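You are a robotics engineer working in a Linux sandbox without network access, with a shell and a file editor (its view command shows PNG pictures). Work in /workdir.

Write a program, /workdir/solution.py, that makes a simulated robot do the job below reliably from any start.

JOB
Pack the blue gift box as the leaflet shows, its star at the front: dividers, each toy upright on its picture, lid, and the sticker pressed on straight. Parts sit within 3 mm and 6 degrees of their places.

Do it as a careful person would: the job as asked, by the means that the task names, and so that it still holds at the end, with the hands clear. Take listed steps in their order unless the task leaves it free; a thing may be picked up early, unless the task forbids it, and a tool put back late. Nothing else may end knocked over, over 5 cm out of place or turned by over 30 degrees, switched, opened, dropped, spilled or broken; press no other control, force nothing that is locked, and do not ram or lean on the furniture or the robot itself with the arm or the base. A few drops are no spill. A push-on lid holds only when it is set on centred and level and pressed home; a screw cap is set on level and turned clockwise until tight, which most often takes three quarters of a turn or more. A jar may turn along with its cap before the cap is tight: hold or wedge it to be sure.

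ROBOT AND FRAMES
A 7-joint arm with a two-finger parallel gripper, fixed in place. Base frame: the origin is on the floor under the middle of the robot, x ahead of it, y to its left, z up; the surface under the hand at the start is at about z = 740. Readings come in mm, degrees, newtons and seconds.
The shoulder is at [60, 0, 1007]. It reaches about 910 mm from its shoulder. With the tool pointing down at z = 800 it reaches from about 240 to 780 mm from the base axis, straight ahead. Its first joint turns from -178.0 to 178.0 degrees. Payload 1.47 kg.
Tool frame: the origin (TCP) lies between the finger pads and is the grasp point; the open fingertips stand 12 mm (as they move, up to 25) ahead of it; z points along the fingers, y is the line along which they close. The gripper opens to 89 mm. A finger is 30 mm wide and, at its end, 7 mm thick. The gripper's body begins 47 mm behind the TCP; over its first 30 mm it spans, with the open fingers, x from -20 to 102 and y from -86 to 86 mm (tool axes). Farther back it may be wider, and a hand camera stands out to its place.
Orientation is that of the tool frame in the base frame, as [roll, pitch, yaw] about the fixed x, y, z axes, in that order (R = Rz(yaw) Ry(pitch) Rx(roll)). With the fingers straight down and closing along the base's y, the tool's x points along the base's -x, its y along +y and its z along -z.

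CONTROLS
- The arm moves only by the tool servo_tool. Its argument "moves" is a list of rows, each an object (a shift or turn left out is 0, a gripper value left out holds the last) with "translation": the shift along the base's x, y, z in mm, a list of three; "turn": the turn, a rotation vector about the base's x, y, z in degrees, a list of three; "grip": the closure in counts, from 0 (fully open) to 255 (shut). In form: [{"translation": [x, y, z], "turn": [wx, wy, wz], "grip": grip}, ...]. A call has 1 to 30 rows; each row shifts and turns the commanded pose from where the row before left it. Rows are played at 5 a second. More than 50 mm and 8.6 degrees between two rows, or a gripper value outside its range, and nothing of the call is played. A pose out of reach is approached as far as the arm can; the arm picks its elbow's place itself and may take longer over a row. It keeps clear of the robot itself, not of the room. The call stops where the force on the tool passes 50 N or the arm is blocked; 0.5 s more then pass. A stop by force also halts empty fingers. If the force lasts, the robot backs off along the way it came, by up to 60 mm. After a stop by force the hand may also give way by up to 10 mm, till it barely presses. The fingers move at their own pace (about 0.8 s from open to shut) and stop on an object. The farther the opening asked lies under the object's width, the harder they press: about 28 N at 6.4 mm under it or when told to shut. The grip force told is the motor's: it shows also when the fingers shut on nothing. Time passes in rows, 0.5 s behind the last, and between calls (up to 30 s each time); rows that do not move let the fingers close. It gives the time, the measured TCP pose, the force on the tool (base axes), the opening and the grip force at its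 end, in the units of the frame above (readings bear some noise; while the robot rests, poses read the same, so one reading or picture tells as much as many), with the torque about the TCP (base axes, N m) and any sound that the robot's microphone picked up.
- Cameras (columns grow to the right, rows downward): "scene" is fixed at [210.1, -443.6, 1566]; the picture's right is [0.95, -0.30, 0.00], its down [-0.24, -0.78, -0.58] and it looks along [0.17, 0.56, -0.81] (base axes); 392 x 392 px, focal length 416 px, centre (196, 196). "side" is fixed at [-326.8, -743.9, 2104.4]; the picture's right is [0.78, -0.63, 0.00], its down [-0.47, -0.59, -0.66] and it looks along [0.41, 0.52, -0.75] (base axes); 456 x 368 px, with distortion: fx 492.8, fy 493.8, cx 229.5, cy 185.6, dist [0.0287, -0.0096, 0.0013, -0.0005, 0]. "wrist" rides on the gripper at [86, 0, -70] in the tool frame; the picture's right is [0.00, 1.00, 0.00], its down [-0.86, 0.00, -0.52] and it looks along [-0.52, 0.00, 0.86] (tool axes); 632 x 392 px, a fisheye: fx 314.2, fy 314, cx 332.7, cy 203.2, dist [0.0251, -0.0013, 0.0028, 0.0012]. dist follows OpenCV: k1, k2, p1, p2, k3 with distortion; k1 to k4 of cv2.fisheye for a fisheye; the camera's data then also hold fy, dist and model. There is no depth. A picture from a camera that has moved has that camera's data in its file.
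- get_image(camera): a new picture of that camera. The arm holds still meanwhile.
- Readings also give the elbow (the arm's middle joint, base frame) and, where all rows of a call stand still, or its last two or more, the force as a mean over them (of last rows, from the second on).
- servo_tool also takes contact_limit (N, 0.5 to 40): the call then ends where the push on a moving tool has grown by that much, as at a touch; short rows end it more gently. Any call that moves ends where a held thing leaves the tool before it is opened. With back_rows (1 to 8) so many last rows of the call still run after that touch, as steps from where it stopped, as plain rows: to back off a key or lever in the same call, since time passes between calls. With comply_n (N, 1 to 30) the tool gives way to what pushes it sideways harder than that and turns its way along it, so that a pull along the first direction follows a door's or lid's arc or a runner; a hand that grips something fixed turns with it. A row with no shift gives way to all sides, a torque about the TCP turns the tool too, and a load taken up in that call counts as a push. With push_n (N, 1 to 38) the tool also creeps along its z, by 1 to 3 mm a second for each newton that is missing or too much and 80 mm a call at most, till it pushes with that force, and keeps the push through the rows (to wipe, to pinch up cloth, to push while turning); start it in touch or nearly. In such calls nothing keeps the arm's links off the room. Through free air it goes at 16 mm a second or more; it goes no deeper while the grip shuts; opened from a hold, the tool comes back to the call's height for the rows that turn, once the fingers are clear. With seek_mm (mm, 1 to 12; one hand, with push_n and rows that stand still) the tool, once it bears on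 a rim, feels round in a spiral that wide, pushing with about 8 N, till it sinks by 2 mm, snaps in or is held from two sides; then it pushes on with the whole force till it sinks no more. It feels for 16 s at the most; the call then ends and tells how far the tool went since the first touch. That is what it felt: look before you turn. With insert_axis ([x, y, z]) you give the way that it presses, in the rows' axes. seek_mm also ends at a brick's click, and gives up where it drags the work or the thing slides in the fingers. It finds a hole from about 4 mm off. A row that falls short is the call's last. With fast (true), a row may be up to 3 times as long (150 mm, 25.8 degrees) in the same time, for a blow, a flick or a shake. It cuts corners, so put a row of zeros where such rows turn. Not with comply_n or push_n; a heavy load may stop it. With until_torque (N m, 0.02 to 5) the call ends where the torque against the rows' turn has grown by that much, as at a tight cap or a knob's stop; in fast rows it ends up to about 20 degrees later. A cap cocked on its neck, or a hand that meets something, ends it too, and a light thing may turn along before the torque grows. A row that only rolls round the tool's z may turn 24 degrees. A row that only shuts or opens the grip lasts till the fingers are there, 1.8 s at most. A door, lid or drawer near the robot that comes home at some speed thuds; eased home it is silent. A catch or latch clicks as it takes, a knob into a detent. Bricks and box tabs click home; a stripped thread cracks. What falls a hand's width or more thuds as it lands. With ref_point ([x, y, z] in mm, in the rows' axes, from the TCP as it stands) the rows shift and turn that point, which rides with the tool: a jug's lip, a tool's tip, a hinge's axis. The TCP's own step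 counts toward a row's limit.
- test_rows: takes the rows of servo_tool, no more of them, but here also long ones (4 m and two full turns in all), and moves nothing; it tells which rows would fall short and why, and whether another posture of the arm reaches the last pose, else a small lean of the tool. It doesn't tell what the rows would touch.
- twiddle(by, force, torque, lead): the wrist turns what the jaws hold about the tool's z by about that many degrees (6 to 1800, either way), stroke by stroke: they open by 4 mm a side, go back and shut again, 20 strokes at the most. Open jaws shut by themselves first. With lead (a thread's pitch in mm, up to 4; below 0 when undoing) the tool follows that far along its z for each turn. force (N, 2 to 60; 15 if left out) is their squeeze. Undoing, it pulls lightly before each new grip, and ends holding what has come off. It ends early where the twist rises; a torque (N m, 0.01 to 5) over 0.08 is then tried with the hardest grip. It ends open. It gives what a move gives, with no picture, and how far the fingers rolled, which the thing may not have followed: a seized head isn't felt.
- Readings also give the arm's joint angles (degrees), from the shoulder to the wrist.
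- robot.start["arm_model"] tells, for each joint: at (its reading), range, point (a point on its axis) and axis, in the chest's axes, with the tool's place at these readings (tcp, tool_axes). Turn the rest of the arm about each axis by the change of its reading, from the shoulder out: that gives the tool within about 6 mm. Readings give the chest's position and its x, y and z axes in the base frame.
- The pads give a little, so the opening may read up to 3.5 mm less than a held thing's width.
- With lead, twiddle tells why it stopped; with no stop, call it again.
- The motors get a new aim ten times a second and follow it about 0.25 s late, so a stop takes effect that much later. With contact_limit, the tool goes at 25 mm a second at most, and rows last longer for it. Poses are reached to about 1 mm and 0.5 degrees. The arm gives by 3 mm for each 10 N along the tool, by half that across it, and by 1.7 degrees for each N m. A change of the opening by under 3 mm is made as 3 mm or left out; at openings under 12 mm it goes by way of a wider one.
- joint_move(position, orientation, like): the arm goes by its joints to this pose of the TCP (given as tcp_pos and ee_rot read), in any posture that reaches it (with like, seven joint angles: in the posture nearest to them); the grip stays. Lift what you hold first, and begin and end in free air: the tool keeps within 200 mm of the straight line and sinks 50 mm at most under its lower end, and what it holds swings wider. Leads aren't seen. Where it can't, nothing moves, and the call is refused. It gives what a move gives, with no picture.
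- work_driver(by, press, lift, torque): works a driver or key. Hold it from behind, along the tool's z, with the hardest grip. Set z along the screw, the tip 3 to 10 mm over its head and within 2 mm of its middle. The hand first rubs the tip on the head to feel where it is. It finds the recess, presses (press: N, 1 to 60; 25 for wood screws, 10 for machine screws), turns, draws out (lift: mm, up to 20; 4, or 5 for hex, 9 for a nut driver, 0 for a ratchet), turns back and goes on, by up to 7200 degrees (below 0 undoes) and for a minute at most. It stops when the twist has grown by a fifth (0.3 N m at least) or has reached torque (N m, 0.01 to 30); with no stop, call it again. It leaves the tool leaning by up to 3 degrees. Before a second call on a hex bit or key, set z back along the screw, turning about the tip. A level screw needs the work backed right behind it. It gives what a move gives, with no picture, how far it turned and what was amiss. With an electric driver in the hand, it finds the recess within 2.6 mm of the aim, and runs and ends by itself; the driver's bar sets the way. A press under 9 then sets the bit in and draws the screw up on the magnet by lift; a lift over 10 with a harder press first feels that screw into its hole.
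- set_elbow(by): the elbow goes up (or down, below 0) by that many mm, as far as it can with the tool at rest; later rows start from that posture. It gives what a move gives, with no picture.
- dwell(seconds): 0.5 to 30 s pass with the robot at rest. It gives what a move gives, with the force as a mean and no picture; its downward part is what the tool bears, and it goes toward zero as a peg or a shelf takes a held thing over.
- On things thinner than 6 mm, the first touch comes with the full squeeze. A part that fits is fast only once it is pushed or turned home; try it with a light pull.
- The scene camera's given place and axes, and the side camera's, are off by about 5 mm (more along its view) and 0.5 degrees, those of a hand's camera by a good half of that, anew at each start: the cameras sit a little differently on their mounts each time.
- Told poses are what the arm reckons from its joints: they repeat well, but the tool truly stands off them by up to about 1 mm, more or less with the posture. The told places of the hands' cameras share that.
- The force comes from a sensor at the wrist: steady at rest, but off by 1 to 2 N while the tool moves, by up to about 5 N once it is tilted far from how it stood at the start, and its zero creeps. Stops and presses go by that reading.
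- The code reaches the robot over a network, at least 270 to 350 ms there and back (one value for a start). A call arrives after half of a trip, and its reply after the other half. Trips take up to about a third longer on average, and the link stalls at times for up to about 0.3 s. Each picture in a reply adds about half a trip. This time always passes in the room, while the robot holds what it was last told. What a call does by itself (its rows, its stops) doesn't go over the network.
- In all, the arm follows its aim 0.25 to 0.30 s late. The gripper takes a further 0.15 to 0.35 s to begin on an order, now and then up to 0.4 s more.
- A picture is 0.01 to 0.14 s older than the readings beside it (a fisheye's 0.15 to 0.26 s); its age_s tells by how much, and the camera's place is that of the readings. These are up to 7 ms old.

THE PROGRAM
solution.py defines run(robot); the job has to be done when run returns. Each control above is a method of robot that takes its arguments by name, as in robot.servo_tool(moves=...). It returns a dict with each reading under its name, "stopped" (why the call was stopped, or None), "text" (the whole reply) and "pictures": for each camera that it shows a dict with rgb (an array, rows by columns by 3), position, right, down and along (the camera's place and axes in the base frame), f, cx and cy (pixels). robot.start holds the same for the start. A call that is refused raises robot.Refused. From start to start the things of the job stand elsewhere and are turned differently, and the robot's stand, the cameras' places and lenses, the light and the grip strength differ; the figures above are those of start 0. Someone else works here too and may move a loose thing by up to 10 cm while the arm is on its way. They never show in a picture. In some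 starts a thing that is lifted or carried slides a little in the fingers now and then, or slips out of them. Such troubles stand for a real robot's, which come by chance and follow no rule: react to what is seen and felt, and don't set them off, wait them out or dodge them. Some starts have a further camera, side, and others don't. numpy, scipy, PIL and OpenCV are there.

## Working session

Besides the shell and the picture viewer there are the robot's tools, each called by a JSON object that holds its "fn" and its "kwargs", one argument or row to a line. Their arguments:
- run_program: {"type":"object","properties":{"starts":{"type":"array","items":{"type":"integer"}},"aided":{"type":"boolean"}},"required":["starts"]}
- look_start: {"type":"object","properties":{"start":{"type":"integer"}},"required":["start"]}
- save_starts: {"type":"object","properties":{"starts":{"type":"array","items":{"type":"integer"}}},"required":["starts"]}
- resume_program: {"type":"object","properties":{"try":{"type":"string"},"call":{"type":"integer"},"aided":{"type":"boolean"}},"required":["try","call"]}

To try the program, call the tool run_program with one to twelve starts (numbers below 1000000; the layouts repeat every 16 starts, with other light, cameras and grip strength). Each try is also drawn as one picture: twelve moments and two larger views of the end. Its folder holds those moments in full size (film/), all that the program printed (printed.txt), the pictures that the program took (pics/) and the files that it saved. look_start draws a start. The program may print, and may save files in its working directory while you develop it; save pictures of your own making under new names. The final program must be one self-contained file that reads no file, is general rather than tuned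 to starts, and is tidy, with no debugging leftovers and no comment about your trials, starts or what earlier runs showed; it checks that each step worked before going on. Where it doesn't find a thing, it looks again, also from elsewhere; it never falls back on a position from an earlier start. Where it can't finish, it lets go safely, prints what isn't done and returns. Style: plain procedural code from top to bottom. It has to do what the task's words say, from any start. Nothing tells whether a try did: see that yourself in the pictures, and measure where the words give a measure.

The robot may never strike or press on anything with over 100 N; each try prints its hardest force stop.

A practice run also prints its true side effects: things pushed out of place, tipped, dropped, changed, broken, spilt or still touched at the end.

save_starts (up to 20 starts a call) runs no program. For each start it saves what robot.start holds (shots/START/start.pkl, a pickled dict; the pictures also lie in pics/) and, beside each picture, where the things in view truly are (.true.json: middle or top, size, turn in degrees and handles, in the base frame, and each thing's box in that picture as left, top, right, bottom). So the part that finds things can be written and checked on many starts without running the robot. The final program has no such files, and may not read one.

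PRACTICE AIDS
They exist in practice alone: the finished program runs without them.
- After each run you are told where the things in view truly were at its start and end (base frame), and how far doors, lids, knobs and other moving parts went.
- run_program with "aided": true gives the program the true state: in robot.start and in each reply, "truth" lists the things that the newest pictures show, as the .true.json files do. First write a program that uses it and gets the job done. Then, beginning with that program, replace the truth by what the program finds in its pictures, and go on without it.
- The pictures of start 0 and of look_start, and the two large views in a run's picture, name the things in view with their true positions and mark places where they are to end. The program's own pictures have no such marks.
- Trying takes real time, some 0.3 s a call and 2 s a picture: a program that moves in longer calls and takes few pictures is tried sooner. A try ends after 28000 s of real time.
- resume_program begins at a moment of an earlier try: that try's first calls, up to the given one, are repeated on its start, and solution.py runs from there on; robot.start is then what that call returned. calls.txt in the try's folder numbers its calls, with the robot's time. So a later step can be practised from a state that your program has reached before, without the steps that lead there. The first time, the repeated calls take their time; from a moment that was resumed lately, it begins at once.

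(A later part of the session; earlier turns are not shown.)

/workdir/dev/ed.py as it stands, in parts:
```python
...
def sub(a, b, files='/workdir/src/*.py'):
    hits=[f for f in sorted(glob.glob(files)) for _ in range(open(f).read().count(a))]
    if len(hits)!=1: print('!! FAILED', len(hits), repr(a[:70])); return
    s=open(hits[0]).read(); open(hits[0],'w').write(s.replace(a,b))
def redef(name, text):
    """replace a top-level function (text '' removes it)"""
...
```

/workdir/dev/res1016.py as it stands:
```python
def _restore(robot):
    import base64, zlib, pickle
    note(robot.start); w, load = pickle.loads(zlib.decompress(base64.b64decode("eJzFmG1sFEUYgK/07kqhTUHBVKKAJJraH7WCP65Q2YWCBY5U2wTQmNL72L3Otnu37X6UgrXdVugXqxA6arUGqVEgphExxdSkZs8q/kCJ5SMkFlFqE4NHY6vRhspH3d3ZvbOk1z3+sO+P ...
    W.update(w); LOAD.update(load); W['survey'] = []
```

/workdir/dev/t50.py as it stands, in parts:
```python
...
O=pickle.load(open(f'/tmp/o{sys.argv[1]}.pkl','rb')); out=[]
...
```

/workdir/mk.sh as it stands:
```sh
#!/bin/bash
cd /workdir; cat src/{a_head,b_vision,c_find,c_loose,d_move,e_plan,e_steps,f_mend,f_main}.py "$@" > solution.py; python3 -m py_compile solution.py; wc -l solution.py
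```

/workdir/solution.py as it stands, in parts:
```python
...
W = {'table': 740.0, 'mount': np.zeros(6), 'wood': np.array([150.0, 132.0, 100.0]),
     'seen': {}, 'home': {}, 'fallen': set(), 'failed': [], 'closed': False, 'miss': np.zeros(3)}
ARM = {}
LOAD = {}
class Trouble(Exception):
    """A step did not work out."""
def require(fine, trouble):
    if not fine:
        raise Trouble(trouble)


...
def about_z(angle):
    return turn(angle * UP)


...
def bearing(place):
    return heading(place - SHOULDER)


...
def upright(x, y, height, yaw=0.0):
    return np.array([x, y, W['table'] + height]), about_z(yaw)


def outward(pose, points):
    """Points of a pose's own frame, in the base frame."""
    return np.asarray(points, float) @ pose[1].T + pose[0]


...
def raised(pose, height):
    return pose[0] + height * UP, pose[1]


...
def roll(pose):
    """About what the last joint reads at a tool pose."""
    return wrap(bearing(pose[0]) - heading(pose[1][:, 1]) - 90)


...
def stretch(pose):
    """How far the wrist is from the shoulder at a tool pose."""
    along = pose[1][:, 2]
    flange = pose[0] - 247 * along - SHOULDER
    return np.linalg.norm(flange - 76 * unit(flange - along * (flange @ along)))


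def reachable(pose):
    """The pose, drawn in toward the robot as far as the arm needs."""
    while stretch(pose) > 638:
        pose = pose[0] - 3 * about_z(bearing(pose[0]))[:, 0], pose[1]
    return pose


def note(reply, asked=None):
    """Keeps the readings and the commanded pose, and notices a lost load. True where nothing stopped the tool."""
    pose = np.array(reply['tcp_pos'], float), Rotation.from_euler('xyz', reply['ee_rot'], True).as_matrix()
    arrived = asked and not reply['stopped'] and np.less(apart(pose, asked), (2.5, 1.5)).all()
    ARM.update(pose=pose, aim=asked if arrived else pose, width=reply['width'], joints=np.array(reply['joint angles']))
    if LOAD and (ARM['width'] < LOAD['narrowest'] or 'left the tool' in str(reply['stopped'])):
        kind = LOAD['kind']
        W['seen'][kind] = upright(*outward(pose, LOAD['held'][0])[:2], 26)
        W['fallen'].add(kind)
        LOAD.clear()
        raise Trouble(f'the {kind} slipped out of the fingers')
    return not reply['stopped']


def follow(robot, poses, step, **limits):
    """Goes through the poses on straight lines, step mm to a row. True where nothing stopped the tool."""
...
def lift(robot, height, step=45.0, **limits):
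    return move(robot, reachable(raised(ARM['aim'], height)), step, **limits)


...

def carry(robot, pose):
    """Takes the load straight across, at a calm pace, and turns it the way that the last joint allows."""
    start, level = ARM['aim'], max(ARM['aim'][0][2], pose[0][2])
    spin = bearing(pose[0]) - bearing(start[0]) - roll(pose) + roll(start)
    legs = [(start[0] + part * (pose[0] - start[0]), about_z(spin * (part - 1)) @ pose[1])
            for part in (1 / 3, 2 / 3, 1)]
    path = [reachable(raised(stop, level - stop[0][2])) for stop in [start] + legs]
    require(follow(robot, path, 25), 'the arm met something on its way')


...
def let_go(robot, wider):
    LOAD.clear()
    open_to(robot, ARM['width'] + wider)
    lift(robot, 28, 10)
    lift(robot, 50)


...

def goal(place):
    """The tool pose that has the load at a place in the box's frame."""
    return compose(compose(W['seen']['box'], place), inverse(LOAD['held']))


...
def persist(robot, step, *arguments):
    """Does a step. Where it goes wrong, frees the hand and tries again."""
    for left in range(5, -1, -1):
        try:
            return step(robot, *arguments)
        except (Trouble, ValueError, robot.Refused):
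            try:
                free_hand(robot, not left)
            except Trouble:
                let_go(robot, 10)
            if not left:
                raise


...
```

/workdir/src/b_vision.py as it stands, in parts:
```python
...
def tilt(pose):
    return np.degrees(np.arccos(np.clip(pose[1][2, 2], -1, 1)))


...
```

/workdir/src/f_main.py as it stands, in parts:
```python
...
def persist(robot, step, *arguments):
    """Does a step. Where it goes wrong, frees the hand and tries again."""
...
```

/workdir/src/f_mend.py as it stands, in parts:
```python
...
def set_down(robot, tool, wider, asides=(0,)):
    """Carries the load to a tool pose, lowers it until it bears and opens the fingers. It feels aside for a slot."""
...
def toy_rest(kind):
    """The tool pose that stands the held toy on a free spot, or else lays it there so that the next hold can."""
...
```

```bash
cd /workdir && cp -r src src_bak9 && cat dev/ed.py && cat dev/pr5.py && cd dev && python3 - <<'EOF'
from ed import *
sub('''        kind = LOAD['kind']
        W['seen'][kind] = upright(*outward(pose, LOAD['held'][0])[:2], 26)
        W['fallen'].add(kind)
        LOAD.clear()
        raise Trouble(f'the {kind} slipped out of the fingers')
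''', '''        raise Trouble(f'the {give_up_load()} slipped out of the fingers')
''')
sub('''def note(reply, asked=None):''', '''def roomy(pose):
    """The pose, pushed out from the robot until the arm need not fold up."""
    while stretch(pose) < 210:
        pose = pose[0] + 3 * about_z(bearing(pose[0]))[:, 0], pose[1]
    return pose


def give_up_load():
    """Notes that the load is to be sought below the hand, however it may lie. Gives its kind."""
    kind = LOAD['kind']
    W['seen'][kind] = upright(*outward(ARM['pose'], LOAD['held'][0])[:2], 26)
    W['fallen'].add(kind)
    LOAD.clear()
    return kind


def note(reply, asked=None):''')
redef('carry', '''def carry(robot, pose):
    """Takes the load across at a calm pace, and turns it the way that the last joint allows."""
    start, level = ARM['aim'], max(ARM['aim'][0][2], pose[0][2])
    spin = bearing(pose[0]) - bearing(start[0]) - roll(pose) + roll(start)
    start, end = (raised(stop, level - stop[0][2]) for stop in (start, pose))
    legs = [roomy((start[0] + part * (end[0] - start[0]), about_z(spin * (part - 1)) @ end[1]))
            for part in np.arange(2, 6) / 6]
    require(follow(robot, [reachable(stop) for stop in (start, *legs, end)], 25), 'the arm met something on its way')
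''')
sub('''def goal(place):''', '''def leave_here(robot):
    """Lowers any load where the hand stands, until it bears, and lets go."""
    if LOAD:
        give_up_load()
        lift(robot, W['table'] - ARM['pose'][0][2], 4, contact_limit=5)
    let_go(robot, 10)


def goal(place):''')
sub('''            except Trouble:
                let_go(robot, 10)
''', '''            except Trouble:
                leave_here(robot)
''')
EOF
cd .. && ./mk.sh && grep -n "def carry" -A10 solution.py; ls runs/081_start1010; grep -n -i "force\|stop" runs/081_start1010/calls.txt | head -10
```

```text
import glob
def sub(a, b, files='/workdir/src/*.py'):
    hits=[f for f in sorted(glob.glob(files)) for _ in range(open(f).read().count(a))]
    if len(hits)!=1: print('!! FAILED', len(hits), repr(a[:70])); return
    s=open(hits[0]).read(); open(hits[0],'w').write(s.replace(a,b))
def redef(name, text):
    """replace a top-level function (text '' removes it)"""
    import re
    for f in sorted(glob.glob('/workdir/src/*.py')):
        s=open(f).read(); m=re.search(r'^def %s\(.*?(?=^\S|\Z)'%name, s.replace('\ndef %s('%name,'\ndef %s('%name), re.S|re.M)
        i=s.find('\ndef %s('%name)
        if i<0: continue
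        m=re.search(r'\n\n\n(?=\S)', s[i+1:]); j=i+1+m.start() if m else len(s.rstrip('\n'))
        s=s[:i+1]+text.strip('\n')+s[j:] if text else s[:i-2]+s[j:]
        open(f,'w').write(s); return
    print('!! NO DEF', name)


def run(robot):
    r = robot.start; note(r)
    print(r['joint angles'], r['tcp_pos'], r['ee_rot'], r['elbow'], r['width'], r['contact_force'], r['stopped'])
    r = robot.get_image(camera='wrist')
    print([(t['name'], t['centre'], t['tilt']) for t in r['truth'] if 'toad' in t['name']])
    robot.get_image(camera='scene')
1949 solution.py
990:def carry(robot, pose):
991-    """Takes the load across at a calm pace, and turns it the way that the last joint allows."""
992-    start, level = ARM['aim'], max(ARM['aim'][0][2], pose[0][2])
993-    spin = bearing(pose[0]) - bearing(start[0]) - roll(pose) + roll(start)
994-    start, end = (raised(stop, level - stop[0][2]) for stop in (start, pose))
995-    legs = [roomy((start[0] + part * (end[0] - start[0]), about_z(spin * (part - 1)) @ end[1]))
996-            for part in np.arange(2, 6) / 6]
997-    require(follow(robot, [reachable(stop) for stop in (start, *legs, end)], 25), 'the arm met something on its way')
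998-
999-
1000-def travel(robot, pose):
calls.txt
film
film.png
pics
printed.txt
solution.py
```

```bash
cd /workdir && cat runs/081_start1010/printed.txt; head -3 runs/081_start1010/calls.txt | cut -c1-300; wc -l runs/081_start1010/calls.txt; cut -d' ' -f3- runs/081_start1010/calls.txt | awk '{print $2}' | sort | uniq -c | sort -rn | head; ls runs/081_start1010/pics | head -3; cat dev/dbg.py
```

```text
The gift box is packed.
1 3.6 s joint_move
2 4.6 s servo_tool
3 4.9 s get_image
587 runs/081_start1010/calls.txt
    453 servo_tool
     84 get_image
     50 joint_move
000_scene.json
000_scene.png
000_side.json


# ======== practice wrapper
import pickle, sys, time, warnings; warnings.filterwarnings("ignore", "Gimbal")
np.set_printoptions(precision=1, suppress=True, linewidth=200)
_LOG = open('log.txt', 'w'); _N = {'pic': 0, 'call': 0, 'truth': [], 'all': {}}
def _log(*a): print(*a, file=_LOG, flush=True)
def _p(pose): return None if pose is None else f"{pose[0]} {Rotation.from_matrix(pose[1]).as_euler('xyz', degrees=True)}"
def _chain():
    f = sys._getframe(2); o = []
    while f and f.f_code.co_name not in ('run', '_run'):
        if f.f_code.co_name[0] not in '<_' and f.f_code.co_name not in ('follow', 'g', 'look', 'look_from', 'persist'): o.append(f.f_code.co_name)
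        f = f.f_back
    return '<'.join(o[:3])
def _nm(k): return ('long' if DIVIDERS[k][0] > 160 else 'short') + ' divider' if k in DIVIDERS else k.replace('free end', 'sticker').replace('laid', 'sticker')
def _held():
    T = [t for t in _N['truth'] if LOAD and _nm(LOAD['kind']) in t['name']]
    if not T: return ''
    t = min(T, key=lambda t: np.linalg.norm(t['centre'] - outward(ARM['pose'], (0, 0, 30))))
    return f"HELD {t['name']} {inward(ARM['pose'], t['centre'])} tilt {t['tilt']} w {ARM['width']}"
class _Spy:
    def __init__(s, r): s.r = r; s.start = r.start; s.Refused = r.Refused
    def __getattr__(s, n):
        def call(**k):
            _N['call'] += 1
            try: r = getattr(s.r, n)(**k)
            except s.r.Refused as e:
                _N['call'] -= 1; _log('  REFUSED', n, str(e)[:160], k if n == 'joint_move' else ''); raise
            if n == 'get_image':
                name = f"p{_N['pic']:03d}"; _N['pic'] += 1; _N['truth'] = r.get('truth', [])
                pickle.dump(dict(r, p=ARM['pose'][0], R=ARM['pose'][1], width=ARM['width'], W={k: v for k, v in W.items() if k != 'survey'}, LOAD=dict(LOAD), call=_N['call']), open(name + '.pkl', 'wb'))
                _log(f"#{_N['call']} {name}", _chain(), _held())
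            else:
                snd = [l for l in r['text'].split('\n') if 'sound' in l or 'heard' in l]
                _log(f" #{_N['call']} {r['time_s']:.0f}s", _chain(), r['tcp_pos'], 'F', r['contact_force'], 'w', r['width'], 'q', [int(a) for a in r['joint angles']], *(['STOP', r['stopped'][15:50]] if r['stopped'] else []), *snd)
                if snd or (r['stopped'] and 'contact_limit' not in k): print('!', _N['call'], _chain(), LOAD.get('kind'), round(r['tcp_pos'][2]), (r['stopped'] or '')[15:45], *snd)
            return r
        return call
def _wrap(name, fmt):
    if name not in globals(): return
    f = globals()[name]
    def g(*a, **k):
        r = f(*a, **k); _log('   ', name, fmt(r, *a)); return r
    globals()[name] = g
def _tr(kind, pose):
    t = [t for t in _N['truth'] if _nm(kind) in t['name']]
    if not t or pose is None: return ''
    t = min(t, key=lambda t: np.linalg.norm(t['centre'] - pose[0])); return f"TRUE {t['centre']} {t['yaw']} tilt {t['tilt']}"
def _rel(kind):
    b = [t for t in _N['truth'] if 'gift box' in t['name']]; t = [t for t in _N['truth'] if kind in t['name']]
    if not b or not t: return None
    box = W['seen']['box']
    return box[1].T @ (np.array(t[0]['centre']) - b[0]['centre'])
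_wrap('refit', lambda r, v, kind, pose, *a: f"{kind} {_p(r)} d {None if r is None else inward(pose, r[0])} q {_N.get('q', 0):.2f} {_tr(kind, r or pose)}")
_wrap('measure_load', lambda r, v: f"{LOAD['kind']} {_p(LOAD['held'])}")
_wrap('seek', lambda r, v, kind, *a: f"{kind} {[(p[0][:2].round().tolist(), round(float(q), 2)) for p, q in r[:3]]}")
_wrap('study_table', lambda r, *a: f"{W['mount']} {_p(W['seen']['box'])} {list(W['cells'])}")
_wrap('find_toy', lambda r, robot, kind: f"{kind} {(r := np.linalg.norm(r)):.1f} " + (f"ERR {inward(W['seen']['box'], W['seen'][kind][0])[:2] - W['cells'][kind]} true {None if _rel(kind) is None else _rel(kind)[:2] - W['cells'][kind]}" if r < 30 else ''))
for _n in ('sink', 'press'): _wrap(_n, lambda r, *a: f'{r:.1f}')
for _n in ('slip_between_walls', 'divider_seated', 'lid_seated'): _wrap(_n, lambda r, *a: r)
for _n in ('fit_edges', 'fit_toy'):
    def _g(*a, _f=globals()[_n], **k):
        r = _f(*a, **k); _N['q'] = r[1]; return r
    globals()[_n] = _g
def _sticker(r, *a):
    t = [t for t in _N['truth'] if 'sticker' in t['name']]; b = [t for t in _N['truth'] if 'lid' in t['name']]; R = W['seen']['box'][1]
    if t and b: print('sticker true', (R.T @ (np.array(t[0]['centre']) - b[0]['centre']) - [53, -47, 0])[:2], int(wrap(t[0]['yaw'] - heading(R[:, 0])).round()), t[0]['foot_top_z'], 'lid', b[0]['foot_top_z'], 'flip', W['flip'], 'lays', _N.get('lays'))
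_wrap('press_sticker', _sticker)
def _rf(v, kind, pose, *a, _f=refit):
    r = _f(v, kind, pose, *a)
    if kind in ('free end', 'laid'): _N.setdefault('lays', []).append(r and inward(pose, r[0])[:2].round(1).tolist())
    return r
refit = _rf
def _toys(robot, _f=close_lid):
    if 'said' not in _N:
        _N['said'] = 1; print('toys', ' '.join(f"{k[:4]} {v}" for k, v in _N['all'].items()), 'table', round(W['table'], 1))
    return _f(robot)
close_lid = _toys
def _ft(robot, kind, _f=find_toy):
    r = _f(robot, kind); e = _rel(kind)
    if 1.6 < np.linalg.norm(r) < 8: print('A', kind, f"{np.linalg.norm(r):.1f}/{np.nan if e is None else np.linalg.norm(e[:2] - W['cells'][kind]):.1f}")
    _N['all'][kind] = f"{np.linalg.norm(r):.1f}/{np.nan if e is None else np.linalg.norm(e[:2] - W['cells'][kind]):.1f}"
    return r
find_toy = _ft
def _se(robot, kind, _f=search):
    P = _f(robot, kind); c = outward(P, (0, 0, -18 if kind in DIVIDERS else 22 if kind == 'lid' else 0))
    t = min([t for t in _N['truth'] if _nm(kind) in t['name']], key=lambda t: np.linalg.norm(t['centre'] - c), default=None)
    print('S', _N['call'], kind, 'box' * int(within_box(c)), f"z{c[2] - W['table']:.0f} t{tilt(P):.0f}", t and f"e{np.linalg.norm(t['centre'] - c):.0f} t{t['tilt']}")
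    return P
search = _se
def _sn(kind, pose, around, _f=snug_hold):
    h = _f(kind, pose, around); t = h[0][1]
    print(f" N c{h[3]:.1f} o{h[1]:.0f} lean{180 - tilt(t):.0f} tip{tip_height(t, h[1]) - W['table']:.0f} skew{np.degrees(np.arcsin(abs(t[1][:, 1] @ h[2][1][:, 2]))):.0f}")
    return h
snug_hold = _sn
def _bh(kind, holds, around, _f=best_hold):
    h = _f(kind, holds, around)
    if h and sys._getframe(1).f_code.co_name != 'drag': print(f" H c{h[3]:.0f} o{h[1]:.0f} lean{180 - tilt(h[0][1]):.0f} z{compose(inverse(h[0][1]), h[2])[1][2, 2]:.1f}")
    return h
best_hold = _bh
_wrap('any_pose', lambda r, v, kind, place: f"{kind} {place} -> {_p(r[0])} {r[1]:.2f}")
for _n in ('drag', 'lay_on_rim', 'put_back'):
    def _g(*a, _f=globals()[_n], _n=_n):
        print(' ', _n, _N['call'], end=' '); r = _f(*a); print('' if r is None else r); return r
    globals()[_n] = _g
def _init(s, text):
    Exception.__init__(s, text); print('T', _N['call'], text); _log('TROUBLE', text)
Trouble.__init__ = _init
_run = run
def run(robot):
    t = time.process_time()
    try: _run(_Spy(robot))
    except Trouble as e: print("GAVE UP", e)
    except SystemExit: pass
    finally: print('cpu', round(time.process_time() - t), 'pics', _N['pic'])
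```

View /workdir/runs/081_start1010/film.png

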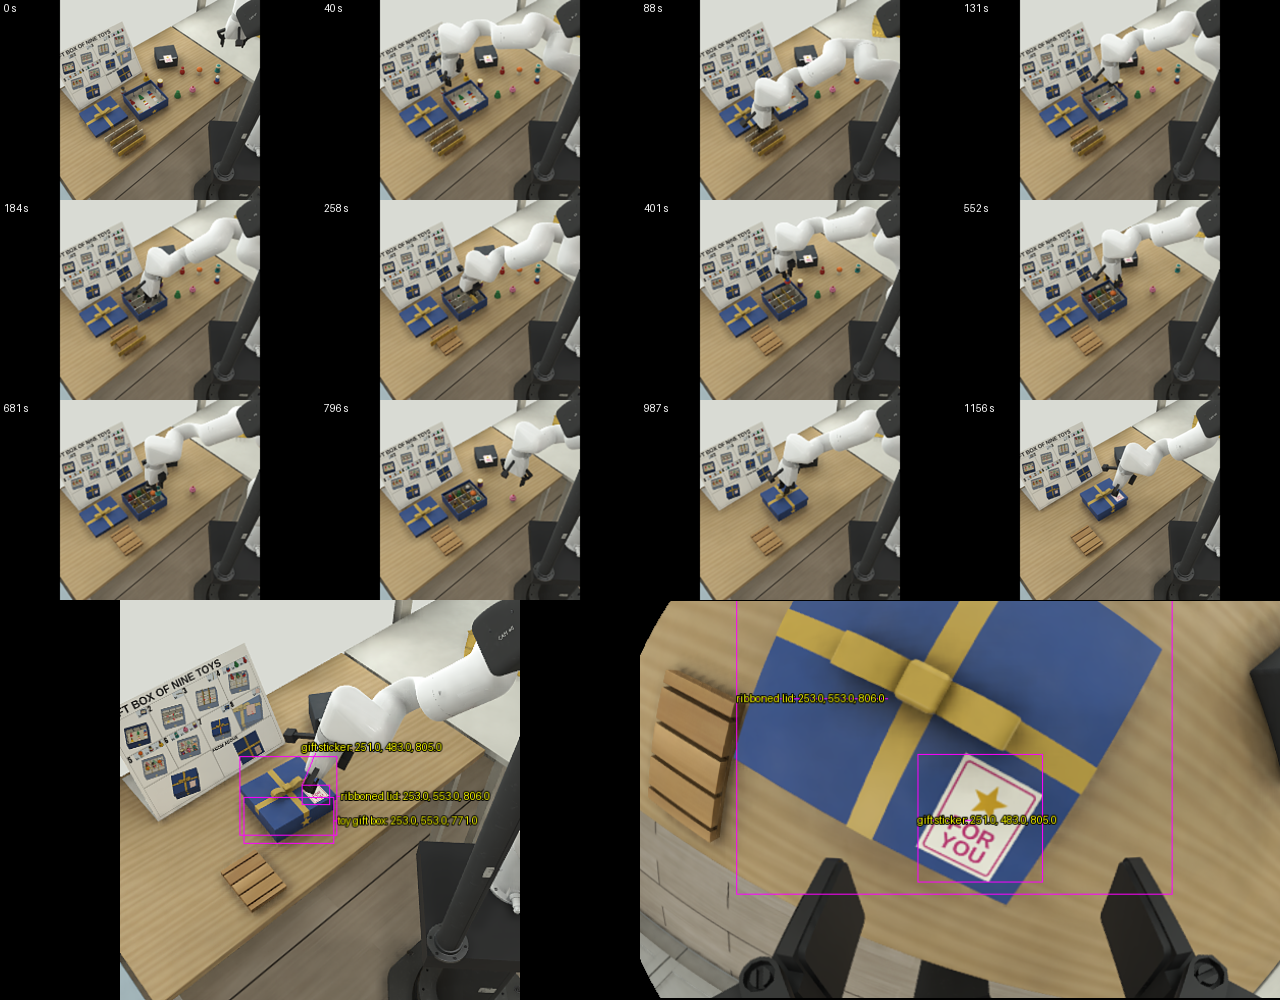

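```bash
cd /workdir && sed -n '430,587p' runs/081_start1010/calls.txt | awk '{printf "%s:%s%s ", $1, $2, substr($4,1,1)} END {print ""}'; awk '{print NF}' runs/081_start1010/calls.txt | sort | uniq -c; cat dev/res1016.py | cut -c1-200 | head -20
```

```text
430:854.0g 431:856.2s 432:858.4j 433:859.9s 434:860.5g 435:863.0s 436:864.6s 437:866.0s 438:868.2s 439:870.5s 440:872.3s 441:874.1s 442:877.1s 443:878.4s 444:878.8g 445:880.8s 446:885.6s 447:888.4s 448:890.1s 449:891.7s 450:893.1s 451:895.0s 452:897.0s 453:897.6g 454:900.0s 455:902.0j 456:903.5s 457:904.1g 458:907.2s 459:907.7g 460:910.8s 461:911.3g 462:913.7s 463:917.6j 464:919.2s 465:919.7g 466:922.5s 467:926.3j 468:927.8s 469:928.3g 470:931.5s 471:932.0g 472:934.6s 473:936.5j 474:938.1s 475:938.6g 476:941.3s 477:941.8g 478:944.2s 479:944.6g 480:946.7s 481:948.2s 482:950.6j 483:951.8s 484:952.4g 485:954.9s 486:957.2j 487:959.2s 488:959.7g 489:961.8s 490:963.2s 491:965.5s 492:968.1s 493:970.0s 494:971.8s 495:974.9s 496:976.1s 497:976.6g 498:978.2s 499:981.0s 500:983.7s 501:985.4s 502:987.1s 503:988.6s 504:990.4s 505:992.0s 506:994.4s 507:998.5s 508:999.9s 509:1001.7s 510:1003.2s 511:1004.8j 512:1006.1s 513:1006.6g 514:1008.7s 515:1010.9s 516:1013.8s 517:1018.0s 518:1019.6s 519:1022.8s 520:1024.7s 521:1026.2j 522:1027.8j 523:1029.4j 524:1030.9j 525:1032.6j 526:1033.1g 527:1036.7s 528:1038.2s 529:1038.8g 530:1040.4s 531:1045.8s 532:1046.2g 533:1050.0s 534:1051.7s 535:1056.1s 536:1057.9s 537:1059.6s 538:1061.0s 539:1063.2s 540:1064.5s 541:1066.8j 542:1068.2s 543:1068.8g 544:1071.3s 545:1072.8s 546:1075.2j 547:1076.9s 548:1078.9s 549:1082.2s 550:1083.6s 551:1085.0s 552:1087.0s 553:1090.4s 554:1091.6s 555:1092.8s 556:1094.9s 557:1098.0s 558:1099.2s 559:1100.6s 560:1102.6s 561:1106.0s 562:1107.2s 563:1108.4s 564:1110.4s 565:1113.7s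 566:1114.9s 567:1116.1s 568:1118.2s 569:1121.4s 570:1122.6s 571:1123.8s 572:1125.8s 573:1129.0s 574:1130.3s 575:1131.6s 576:1133.6s 577:1136.7s 578:1138.0s 579:1139.6s 580:1142.1s 581:1146.2s 582:1147.4s 583:1149.7s 584:1151.2s 585:1153.5j 586:1155.0s 587:1155.4g 
    587 4


def _restore(robot):
    import base64, zlib, pickle
    note(robot.start); w, load = pickle.loads(zlib.decompress(base64.b64decode("eJzFmG1sFEUYgK/07kqhTUHBVKKAJJraH7WCP65Q2YWCBY5U2wTQmNL72L3Otnu37X6UgrXdVugXqxA6arUGqVEgphExxdSkZs8q/kCJ5SMkFlFqE4NHY6vR
    W.update(w); LOAD.update(load); W['survey'] = []
```

```bash
cd /workdir && cat mont.py; ls runs/081_start1010/pics/*_wrist.png | wc -l; grep get_image runs/081_start1010/calls.txt | awk '{printf "%d:%s:%s ", NR, $1, $2}'; ls runs/081_start1010/pics | tail -4
```

```text
import pickle,cv2,numpy as np,sys,glob
d=glob.glob(f'/workdir/runs/{sys.argv[1]}*')[0]+'/'
nc=int(sys.argv[2]); sc=float(sys.argv[3])
def g(n):
    P=pickle.load(open(d+n+'.pkl','rb'))['pictures']; a=list(P.values())[0]['rgb'][:,:,::-1].copy()
    a=cv2.copyMakeBorder(a,0,392-a.shape[0],0,632-a.shape[1],0)
    cv2.putText(a,n,(40,20),0,.6,(0,0,255),2); return a
O=[g(n) for n in sys.argv[4:]]
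while len(O)%nc: O.append(O[0]*0)
cv2.imwrite('/workdir/v/t.png',cv2.resize(np.vstack([np.hstack(O[i:i+nc]) for i in range(0,len(O),nc)]),None,fx=sc,fy=sc,interpolation=cv2.INTER_CUBIC if sc>1 else cv2.INTER_AREA))
85
1:3:4.9 2:6:10.0 3:9:13.4 4:12:16.8 5:15:21.7 6:18:26.6 7:21:32.7 8:23:35.5 9:27:41.7 10:29:43.7 11:32:48.6 12:34:51.5 13:44:72.7 14:48:79.2 15:57:96.5 16:60:103.8 17:80:147.9 18:89:164.5 19:92:171.4 20:112:214.5 21:123:232.4 22:132:248.7 23:135:256.0 24:155:296.3 25:157:298.5 26:168:317.6 27:177:333.6 28:180:340.6 29:200:382.1 30:210:401.3 31:219:420.4 32:223:426.8 33:233:444.5 34:242:463.5 35:246:471.7 36:256:490.3 37:265:509.4 38:269:516.9 39:279:536.4 40:288:554.9 41:292:561.7 42:302:582.5 43:311:602.7 44:315:611.5 45:325:630.9 46:336:653.7 47:340:661.0 48:350:680.8 49:359:699.6 50:363:706.0 51:374:725.1 52:379:733.8 53:382:739.1 54:385:744.4 55:388:749.9 56:391:754.9 57:394:784.4 58:398:791.0 59:402:797.9 60:406:804.2 61:411:817.0 62:421:835.2 63:430:854.0 64:434:860.5 65:444:878.8 66:453:897.6 67:457:904.1 68:459:907.7 69:461:911.3 70:465:919.7 71:469:928.3 72:471:932.0 73:475:938.6 74:477:941.8 75:479:944.6 76:484:952.4 77:488:959.7 78:497:976.6 79:513:1006.6 80:526:1033.1 81:529:1038.8 82:532:1046.2 83:543:1068.8 84:587:1155.4 601_wrist.json
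601_wrist.png
646_wrist.json
646_wrist.png
```

```bash
cd /workdir && cat > dev/mp.py <<'EOF'
import cv2,numpy as np,sys,glob
fs=sorted(glob.glob(f'/workdir/runs/{sys.argv[1]}/pics/*_wrist.png'))
nc=int(sys.argv[2]); sc=float(sys.argv[3]); O=[]
for i in map(int,sys.argv[4:]):
    a=cv2.imread(fs[i]); cv2.putText(a,str(i),(40,40),0,1.2,(0,0,255),3); O.append(a)
while len(O)%nc: O.append(O[0]*0)
cv2.imwrite('/workdir/v/t.png',cv2.resize(np.vstack([np.hstack(O[i:i+nc]) for i in range(0,len(O),nc)]),None,fx=sc,fy=sc,interpolation=cv2.INTER_AREA))
EOF
python3 dev/mp.py 081_start1010 4 0.6 49 50 51 52 53 54 57 58 59 60 61 62; sed -n '359,430p' runs/081_start1010/calls.txt | awk '{printf "%s:%s%s ", $1, $2, substr($4,1,1)} END {print ""}'
```

```text
359:699.6g 360:701.6s 361:704.0j 362:705.4s 363:706.0g 364:708.1s 365:709.8s 366:711.0s 367:713.3s 368:715.4s 369:717.0s 370:718.7s 371:720.1s 372:722.3s 373:724.6s 374:725.1g 375:727.6s 376:729.1s 377:732.0j 378:733.3s 379:733.8g 380:737.4j 381:738.6s 382:739.1g 383:742.6j 384:743.9s 385:744.4g 386:748.0j 387:749.3s 388:749.9g 389:753.2j 390:754.5s 391:754.9g 392:782.7j 393:784.0s 394:784.4g 395:786.1s 396:789.2j 397:790.5s 398:791.0g 399:792.6s 400:795.8j 401:797.3s 402:797.9g 403:799.6s 404:802.5j 405:803.7s 406:804.2g 407:808.7s 408:810.4s 409:815.0j 410:816.5s 411:817.0g 412:819.4s 413:821.0s 414:822.3s 415:824.6s 416:826.3s 417:828.2s 418:829.8s 419:833.5s 420:834.7s 421:835.2g 422:837.0s 423:841.9s 424:844.9s 425:846.5s 426:848.2s 427:849.7s 428:851.3s 429:853.5s 430:854.0g 
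```

View /workdir/v/t.png

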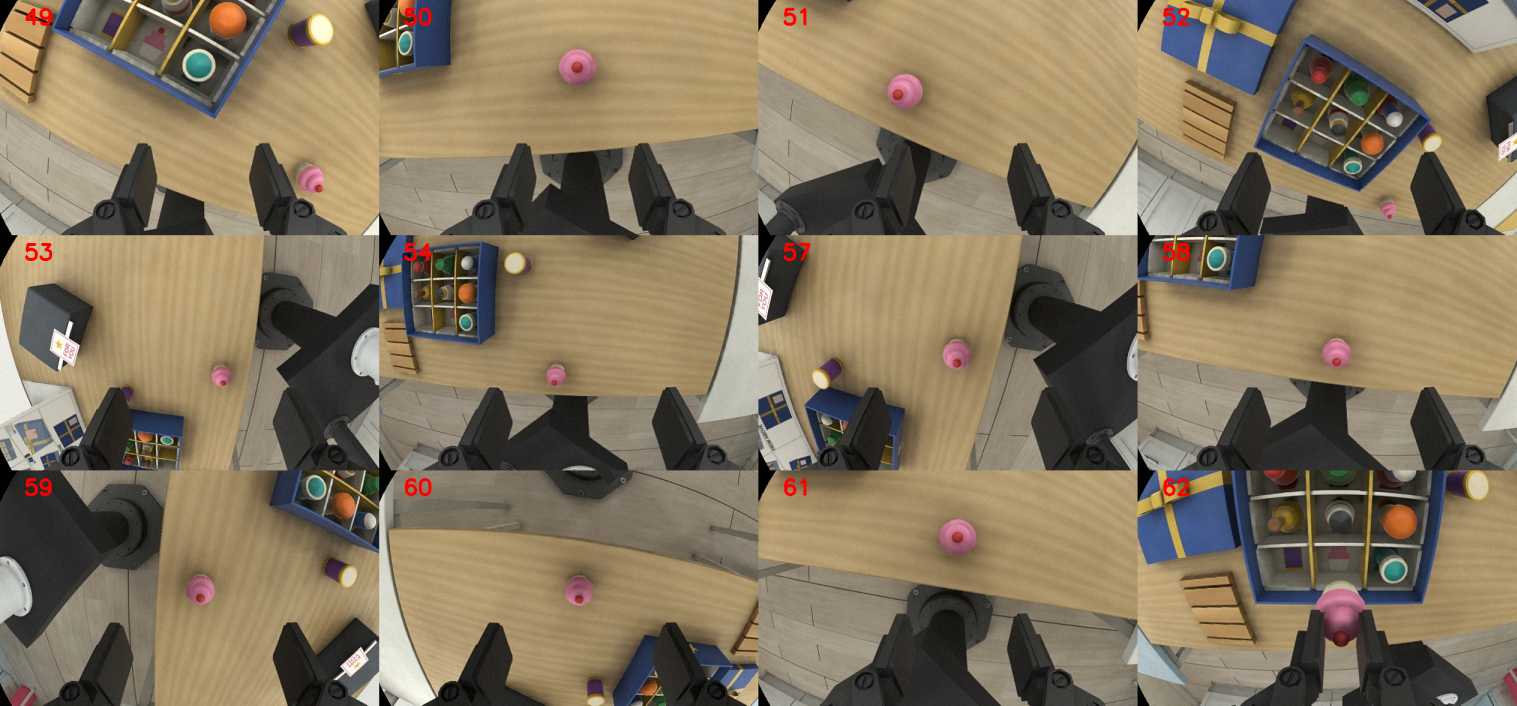

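```bash
cd /workdir && cat > dev/pr6.py <<'EOF'


def run(robot):
    _restore(robot)
    lift(robot, 52, 20)
    tool = toy_rest('toadstool')
    print(tool[0], tilt(tool), stretch(tool))
    set_down(robot, tool, 16)
    let_go(robot, 0)
    persist(robot, pack_toy, 'toadstool')
EOF
./mk.sh dev/res1016.py dev/pr6.py dev/dbg.py
```

```text
2080 solution.py
```

{"fn": "resume_program", "kwargs": {
  "try": "081_start1016",
  "call": 398,
  "aided": true
}}

```text
start 1016: the program ran to its end; ended at 1045 s after 67 calls; force stops 0; side effects: none; picture: runs/084_start1016/film.png
truly, at the start (base frame, mm): toy gift box middle [502.0, 278.0, 771.0], turned -96.0 degrees; long divider middle [330.0, 536.0, 763.0], turned -82.0 degrees; short divider middle [296.0, 531.0, 763.0], turned -82.0 degrees; long divider middle [397.0, 546.0, 763.0], turned -82.0 degrees; short divider middle [363.0, 541.0, 763.0], turned -82.0 degrees; wooden skittle middle [600.0, 86.0, 766.0], turned -174.0 degrees; wooden tree middle [313.0, 152.0, 766.0], turned 140.0 degrees; wooden rocket middle [316.0, 354.0, 766.0], turned -98.0 degrees; wooden bell middle [395.0, 46.0, 766.0], turned 126.0 degrees; wooden lighthouse middle [490.0, -126.0, 766.0], turned 26.0 degrees; wooden toadstool middle [308.0, 216.0, 766.0], turned -3.0 degrees; wooden drum middle [351.0, -74.0, 763.0], turned 168.0 degrees; wooden cupcake middle [348.0, -203.0, 766.0], turned -98.0 degrees; wooden tower middle [506.0, 94.0, 766.0], turned 84.0 degrees; ribboned lid middle [530.0, 542.0, 762.0], turned -92.0 degrees; gift sticker middle [593.0, -28.0, 816.0], turned -97.0 degrees
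truly, at the end (base frame, mm): toy gift box middle [512.0, 284.0, 771.0], turned -94.0 degrees; long divider middle [537.0, 282.0, 762.0], turned -94.0 degrees; short divider middle [514.0, 311.0, 762.0], turned 176.0 degrees; long divider middle [488.0, 285.0, 762.0], turned -94.0 degrees; short divider middle [511.0, 256.0, 762.0], turned 176.0 degrees; wooden skittle middle [565.0, 335.0, 770.0], turned 96.0 degrees; wooden tree middle [561.0, 281.0, 770.0], turned 112.0 degrees; wooden rocket middle [556.0, 226.0, 770.0], turned -157.0 degrees; wooden bell middle [395.0, 46.0, 766.0], turned 126.0 degrees; wooden lighthouse middle [490.0, -126.0, 766.0], turned 26.0 degrees; wooden toadstool middle [510.0, 229.0, 770.0], turned -168.0 degrees; wooden drum middle [351.0, -74.0, 763.0], turned 168.0 degrees; wooden cupcake middle [348.0, -203.0, 766.0], turned -98.0 degrees; wooden tower middle [506.0, 94.0, 766.0], turned 84.0 degrees; ribboned lid middle [530.0, 542.0, 762.0], turned -92.0 degrees; gift sticker middle [593.0, -28.0, 816.0], turned -97.0 degrees
[329.4  86.1 795.3] 129.00000000000003 325.7611356325838
S 42 toadstool  z26 t0 e1 t0
cpu 28 pics 12
```

```bash
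cd /workdir && cat > dev/pr7.py <<'EOF'


def run(robot):
    r = robot.start
    print(r['text'][:600])
EOF
./mk.sh dev/pr7.py
```

```text
1954 solution.py
```

{"fn": "resume_program", "kwargs": {
  "try": "081_start1010",
  "call": 367
}}

```text
start 1010: the program ran to its end; ended at 713 s after 0 calls; force stops 0; side effects: none; picture: runs/085_start1010/film.png
truly, at the start (base frame, mm): toy gift box middle [251.0, 545.0, 771.0], turned -51.0 degrees; long divider middle [14.0, 604.0, 763.0], turned -48.0 degrees; short divider middle [-11.0, 582.0, 763.0], turned -48.0 degrees; long divider middle [65.0, 650.0, 763.0], turned -48.0 degrees; short divider middle [39.0, 627.0, 763.0], turned -48.0 degrees; wooden skittle middle [481.0, 356.0, 766.0], turned 91.0 degrees; wooden tree middle [306.0, 380.0, 766.0], turned -129.0 degrees; wooden rocket middle [424.0, 163.0, 766.0], turned -35.0 degrees; wooden bell middle [421.0, 558.0, 766.0], turned -173.0 degrees; wooden lighthouse middle [311.0, 671.0, 766.0], turned -41.0 degrees; wooden toadstool middle [479.0, 261.0, 766.0], turned 160.0 degrees; wooden drum middle [376.0, 477.0, 763.0], turned -106.0 degrees; wooden cupcake middle [340.0, 301.0, 766.0], turned 135.0 degrees; wooden tower middle [510.0, 153.0, 766.0], turned 159.0 degrees; ribboned lid middle [153.0, 749.0, 762.0], turned -48.0 degrees; gift sticker middle [517.0, 441.0, 816.0], turned -75.0 degrees
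truly, at the end (base frame, mm): toy gift box middle [253.0, 552.0, 771.0], turned -51.0 degrees; long divider middle [234.0, 536.0, 762.0], turned -51.0 degrees; short divider middle [270.0, 531.0, 762.0], turned -141.0 degrees; long divider middle [271.0, 567.0, 762.0], turned -51.0 degrees; short divider middle [235.0, 573.0, 762.0], turned -141.0 degrees; wooden skittle middle [255.0, 625.0, 770.0], turned 91.0 degrees; wooden tree middle [290.0, 583.0, 770.0], turned -145.0 degrees; wooden rocket middle [325.0, 540.0, 770.0], turned -21.0 degrees; wooden bell middle [216.0, 595.0, 770.0], turned -173.0 degrees; wooden lighthouse middle [252.0, 550.0, 770.0], turned -131.0 degrees; wooden toadstool middle [288.0, 508.0, 770.0], turned -95.0 degrees; wooden drum middle [376.0, 477.0, 763.0], turned -106.0 degrees; wooden cupcake middle [282.0, 300.0, 766.0], turned 135.0 degrees; wooden tower middle [250.0, 478.0, 770.0], turned 174.0 degrees; ribboned lid middle [153.0, 749.0, 762.0], turned -48.0 degrees; gift sticker middle [517.0, 441.0, 816.0], turned -75.0 degrees
time_s: 713.3
tcp_pos: [339.3, 301.9, 802.8]
ee_rot: [-179.9, -0.1, 40.0]
contact_force: [0.0, 0.0, -0.9]
wrist_torque: [0.02, 0.01, 0.0]
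width: 36.1
grasp_force: 0.0
joint angles: [54.1, 5.9, -6.8, 140.8, 1.4, 33.3, 6.2]
elbow: [113.0, 63.2, 1292.8]
joints allow a turn about the tool's z of: [170.0, -180.0]
chest position: [-0.1, 0.1, 1007.1]
chest axes: [[1.0, 0.0, 0.0], [0.0, 1.0, 0.0], [0.0, 0.0, 1.0]]
```

{"fn": "resume_program", "kwargs": {
  "try": "081_start1010",
  "call": 507
}}

```text
start 1010: the program ran to its end; ended at 999 s after 0 calls; force stops 0; side effects: tb lid is still touched; picture: runs/086_start1010/film.png
truly, at the start (base frame, mm): toy gift box middle [251.0, 545.0, 771.0], turned -51.0 degrees; long divider middle [14.0, 604.0, 763.0], turned -48.0 degrees; short divider middle [-11.0, 582.0, 763.0], turned -48.0 degrees; long divider middle [65.0, 650.0, 763.0], turned -48.0 degrees; short divider middle [39.0, 627.0, 763.0], turned -48.0 degrees; wooden skittle middle [481.0, 356.0, 766.0], turned 91.0 degrees; wooden tree middle [306.0, 380.0, 766.0], turned -129.0 degrees; wooden rocket middle [424.0, 163.0, 766.0], turned -35.0 degrees; wooden bell middle [421.0, 558.0, 766.0], turned -173.0 degrees; wooden lighthouse middle [311.0, 671.0, 766.0], turned -41.0 degrees; wooden toadstool middle [479.0, 261.0, 766.0], turned 160.0 degrees; wooden drum middle [376.0, 477.0, 763.0], turned -106.0 degrees; wooden cupcake middle [340.0, 301.0, 766.0], turned 135.0 degrees; wooden tower middle [510.0, 153.0, 766.0], turned 159.0 degrees; ribboned lid middle [153.0, 749.0, 762.0], turned -48.0 degrees; gift sticker middle [517.0, 441.0, 816.0], turned -75.0 degrees
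truly, at the end (base frame, mm): toy gift box middle [253.0, 552.0, 771.0], turned -51.0 degrees; long divider middle [234.0, 536.0, 762.0], turned -51.0 degrees; short divider middle [271.0, 531.0, 762.0], turned -141.0 degrees; long divider middle [272.0, 567.0, 762.0], turned -51.0 degrees; short divider middle [235.0, 573.0, 762.0], turned -141.0 degrees; wooden skittle middle [256.0, 625.0, 770.0], turned 91.0 degrees; wooden tree middle [290.0, 583.0, 770.0], turned -145.0 degrees; wooden rocket middle [326.0, 540.0, 770.0], turned -21.0 degrees; wooden bell middle [216.0, 595.0, 770.0], turned -173.0 degrees; wooden lighthouse middle [253.0, 551.0, 770.0], turned -131.0 degrees; wooden toadstool middle [288.0, 508.0, 770.0], turned -95.0 degrees; wooden drum middle [181.0, 562.0, 767.0], turned -108.0 degrees; wooden cupcake middle [214.0, 520.0, 770.0], turned 120.0 degrees; wooden tower middle [250.0, 479.0, 770.0], turned 174.0 degrees; ribboned lid middle [253.0, 552.0, 806.0], turned -51.0 degrees; gift sticker middle [517.0, 441.0, 816.0], turned -75.0 degrees
time_s: 998.5
tcp_pos: [251.2, 551.4, 847.5]
ee_rot: [-180.0, 0.0, 130.0]
contact_force: [-3.0, -7.1, 16.2]
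wrist_torque: [-0.18, 0.0, 0.01]
width: 0.0
grasp_force: 17.0
joint angles: [58.5, 29.8, 14.6, 97.8, -9.0, 53.6, -53.3]
elbow: [148.0, 169.2, 1235.8]
joints allow a turn about the tool's z of: [250.0, -150.0]
chest position: [-0.3, -0.3, 1007.1]
chest axes: [[1.0, 0.0, 0.0002], [0.0, 1.0, 0.0005], [-0.0002, -0.0005, 1.0]]
```

{"fn": "resume_program", "kwargs": {
  "try": "081_start1010",
  "call": 581
}}

```text
start 1010: the program ran to its end; ended at 1144 s after 0 calls; force stops 1, the hardest at 50 N; side effects: tb lid is still touched; picture: runs/087_start1010/film.png
truly, at the start (base frame, mm): toy gift box middle [251.0, 545.0, 771.0], turned -51.0 degrees; long divider middle [14.0, 604.0, 763.0], turned -48.0 degrees; short divider middle [-11.0, 582.0, 763.0], turned -48.0 degrees; long divider middle [65.0, 650.0, 763.0], turned -48.0 degrees; short divider middle [39.0, 627.0, 763.0], turned -48.0 degrees; wooden skittle middle [481.0, 356.0, 766.0], turned 91.0 degrees; wooden tree middle [306.0, 380.0, 766.0], turned -129.0 degrees; wooden rocket middle [424.0, 163.0, 766.0], turned -35.0 degrees; wooden bell middle [421.0, 558.0, 766.0], turned -173.0 degrees; wooden lighthouse middle [311.0, 671.0, 766.0], turned -41.0 degrees; wooden toadstool middle [479.0, 261.0, 766.0], turned 160.0 degrees; wooden drum middle [376.0, 477.0, 763.0], turned -106.0 degrees; wooden cupcake middle [340.0, 301.0, 766.0], turned 135.0 degrees; wooden tower middle [510.0, 153.0, 766.0], turned 159.0 degrees; ribboned lid middle [153.0, 749.0, 762.0], turned -48.0 degrees; gift sticker middle [517.0, 441.0, 816.0], turned -75.0 degrees
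truly, at the end (base frame, mm): toy gift box middle [253.0, 553.0, 771.0], turned -51.0 degrees; ribboned lid middle [253.0, 553.0, 806.0], turned -51.0 degrees; gift sticker middle [251.0, 483.0, 805.0], turned -50.0 degrees; card block middle [25.0, 614.0, 747.0], turned 42.0 degrees; leaflet middle [398.0, 800.0, 873.0], turned -45.0 degrees; label feeder middle [570.0, 455.0, 777.0], turned -75.0 degrees
time_s: 1143.8
tcp_pos: [251.4, 552.4, 847.7]
ee_rot: [179.8, 0.0, 130.0]
contact_force: [-2.9, -6.6, 15.8]
wrist_torque: [-0.19, 0.0, 0.01]
width: 0.0
grasp_force: 17.0
joint angles: [62.1, 29.4, 10.5, 97.8, -6.5, 53.2, -54.8]
elbow: [140.0, 171.2, 1236.8]
joints allow a turn about the tool's z of: [250.0, -150.0]
chest position: [-0.3, -0.3, 1007.1]
chest axes: [[1.0, 0.0, 0.0002], [0.0, 1.0, 0.0005], [-0.0002, -0.0005, 1.0]]
stops so far: 1, the hardest at 50 N
```

{"fn": "resume_program", "kwargs": {
  "try": "081_start1010",
  "call": 536
}}

```text
start 1010: the program ran to its end; ended at 1056 s after 0 calls; force stops 1, the hardest at 50 N; side effects: none; picture: runs/088_start1010/film.png
truly, at the start (base frame, mm): toy gift box middle [251.0, 545.0, 771.0], turned -51.0 degrees; long divider middle [14.0, 604.0, 763.0], turned -48.0 degrees; short divider middle [-11.0, 582.0, 763.0], turned -48.0 degrees; long divider middle [65.0, 650.0, 763.0], turned -48.0 degrees; short divider middle [39.0, 627.0, 763.0], turned -48.0 degrees; wooden skittle middle [481.0, 356.0, 766.0], turned 91.0 degrees; wooden tree middle [306.0, 380.0, 766.0], turned -129.0 degrees; wooden rocket middle [424.0, 163.0, 766.0], turned -35.0 degrees; wooden bell middle [421.0, 558.0, 766.0], turned -173.0 degrees; wooden lighthouse middle [311.0, 671.0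, 766.0], turned -41.0 degrees; wooden toadstool middle [479.0, 261.0, 766.0], turned 160.0 degrees; wooden drum middle [376.0, 477.0, 763.0], turned -106.0 degrees; wooden cupcake middle [340.0, 301.0, 766.0], turned 135.0 degrees; wooden tower middle [510.0, 153.0, 766.0], turned 159.0 degrees; ribboned lid middle [153.0, 749.0, 762.0], turned -48.0 degrees; gift sticker middle [517.0, 441.0, 816.0], turned -75.0 degrees
truly, at the end (base frame, mm): toy gift box middle [253.0, 552.0, 771.0], turned -51.0 degrees; ribboned lid middle [253.0, 552.0, 806.0], turned -51.0 degrees; gift sticker middle [250.0, 482.0, 805.0], turned -50.0 degrees; card block middle [25.0, 614.0, 747.0], turned 42.0 degrees; label feeder middle [570.0, 455.0, 777.0], turned -75.0 degrees; leaflet middle [398.0, 800.0, 873.0], turned -45.0 degrees
time_s: 1056.1
tcp_pos: [241.8, 475.7, 837.8]
ee_rot: [179.1, 0.3, 129.7]
contact_force: [-0.3, 0.3, -0.9]
mean force: [-0.43, 0.19, -0.97]
wrist_torque: [-0.05, -0.05, 0.02]
width: 50.1
grasp_force: 0.2
joint angles: [54.8, 17.3, 15.1, 118.4, -7.3, 44.4, -55.3]
elbow: [127.1, 119.0, 1272.1]
joints allow a turn about the tool's z of: [240.0, -150.0]
chest position: [-0.1, 0.1, 1007.1]
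chest axes: [[1.0, 0.0, 0.0], [0.0, 1.0, 0.0], [0.0, 0.0, 1.0]]
stops so far: 1, the hardest at 50 N
```

{"fn": "resume_program", "kwargs": {
  "try": "081_start1010",
  "call": 519
}}

```text
start 1010: the program ran to its end; ended at 1023 s after 0 calls; force stops 1, the hardest at 50 N; side effects: tb label is still touched; picture: runs/089_start1010/film.png
truly, at the start (base frame, mm): toy gift box middle [251.0, 545.0, 771.0], turned -51.0 degrees; long divider middle [14.0, 604.0, 763.0], turned -48.0 degrees; short divider middle [-11.0, 582.0, 763.0], turned -48.0 degrees; long divider middle [65.0, 650.0, 763.0], turned -48.0 degrees; short divider middle [39.0, 627.0, 763.0], turned -48.0 degrees; wooden skittle middle [481.0, 356.0, 766.0], turned 91.0 degrees; wooden tree middle [306.0, 380.0, 766.0], turned -129.0 degrees; wooden rocket middle [424.0, 163.0, 766.0], turned -35.0 degrees; wooden bell middle [421.0, 558.0, 766.0], turned -173.0 degrees; wooden lighthouse middle [311.0, 671.0, 766.0], turned -41.0 degrees; wooden toadstool middle [479.0, 261.0, 766.0], turned 160.0 degrees; wooden drum middle [376.0, 477.0, 763.0], turned -106.0 degrees; wooden cupcake middle [340.0, 301.0, 766.0], turned 135.0 degrees; wooden tower middle [510.0, 153.0, 766.0], turned 159.0 degrees; ribboned lid middle [153.0, 749.0, 762.0], turned -48.0 degrees; gift sticker middle [517.0, 441.0, 816.0], turned -75.0 degrees
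truly, at the end (base frame, mm): toy gift box middle [253.0, 552.0, 771.0], turned -51.0 degrees; ribboned lid middle [253.0, 552.0, 806.0], turned -51.0 degrees; gift sticker middle [508.0, 438.0, 837.0], turned -75.0 degrees; label feeder middle [570.0, 455.0, 777.0], turned -75.0 degrees; leaflet middle [398.0, 800.0, 873.0], turned -45.0 degrees
time_s: 1022.8
tcp_pos: [479.7, 431.1, 869.5]
ee_rot: [138.0, 0.0, 104.8]
contact_force: [0.2, 0.3, -1.2]
wrist_torque: [-0.02, -0.1, -0.02]
width: 0.3
grasp_force: 18.7
joint angles: [68.7, 20.5, -23.1, 119.7, -69.5, 15.6, 8.7]
elbow: [133.0, 130.2, 1264.8]
joints allow a turn about the tool's z of: [250.0, -180.0]
chest position: [-0.1, 0.1, 1007.1]
chest axes: [[1.0, 0.0, 0.0], [0.0, 1.0, 0.0], [0.0, 0.0, 1.0]]
stops so far: 1, the hardest at 50 N
```

{"fn": "resume_program", "kwargs": {
  "try": "081_start1010",
  "call": 517
}}

```text
start 1010: the program ran to its end; ended at 1018 s after 0 calls; force stops 0; side effects: tb label is still touched; picture: runs/090_start1010/film.png
truly, at the start (base frame, mm): toy gift box middle [251.0, 545.0, 771.0], turned -51.0 degrees; long divider middle [14.0, 604.0, 763.0], turned -48.0 degrees; short divider middle [-11.0, 582.0, 763.0], turned -48.0 degrees; long divider middle [65.0, 650.0, 763.0], turned -48.0 degrees; short divider middle [39.0, 627.0, 763.0], turned -48.0 degrees; wooden skittle middle [481.0, 356.0, 766.0], turned 91.0 degrees; wooden tree middle [306.0, 380.0, 766.0], turned -129.0 degrees; wooden rocket middle [424.0, 163.0, 766.0], turned -35.0 degrees; wooden bell middle [421.0, 558.0, 766.0], turned -173.0 degrees; wooden lighthouse middle [311.0, 671.0, 766.0], turned -41.0 degrees; wooden toadstool middle [479.0, 261.0,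 766.0], turned 160.0 degrees; wooden drum middle [376.0, 477.0, 763.0], turned -106.0 degrees; wooden cupcake middle [340.0, 301.0, 766.0], turned 135.0 degrees; wooden tower middle [510.0, 153.0, 766.0], turned 159.0 degrees; ribboned lid middle [153.0, 749.0, 762.0], turned -48.0 degrees; gift sticker middle [517.0, 441.0, 816.0], turned -75.0 degrees
truly, at the end (base frame, mm): toy gift box middle [253.0, 552.0, 771.0], turned -51.0 degrees; ribboned lid middle [253.0, 552.0, 806.0], turned -51.0 degrees; gift sticker middle [517.0, 441.0, 818.0], turned -75.0 degrees; label feeder middle [570.0, 455.0, 777.0], turned -75.0 degrees; leaflet middle [398.0, 800.0, 873.0], turned -45.0 degrees
time_s: 1018.0
tcp_pos: [486.1, 433.5, 837.8]
ee_rot: [138.0, 0.0, 104.8]
contact_force: [-1.8, 0.5, -1.0]
wrist_torque: [-0.05, -0.13, -0.07]
width: 17.9
grasp_force: 0.5
joint angles: [69.6, 26.1, -25.3, 117.2, -74.5, 12.4, 15.6]
elbow: [141.0, 153.2, 1248.8]
joints allow a turn about the tool's z of: [270.0, -190.0]
chest position: [-0.1, 0.1, 1007.1]
chest axes: [[1.0, 0.0, 0.0], [0.0, 1.0, 0.0], [0.0, 0.0, 1.0]]
```

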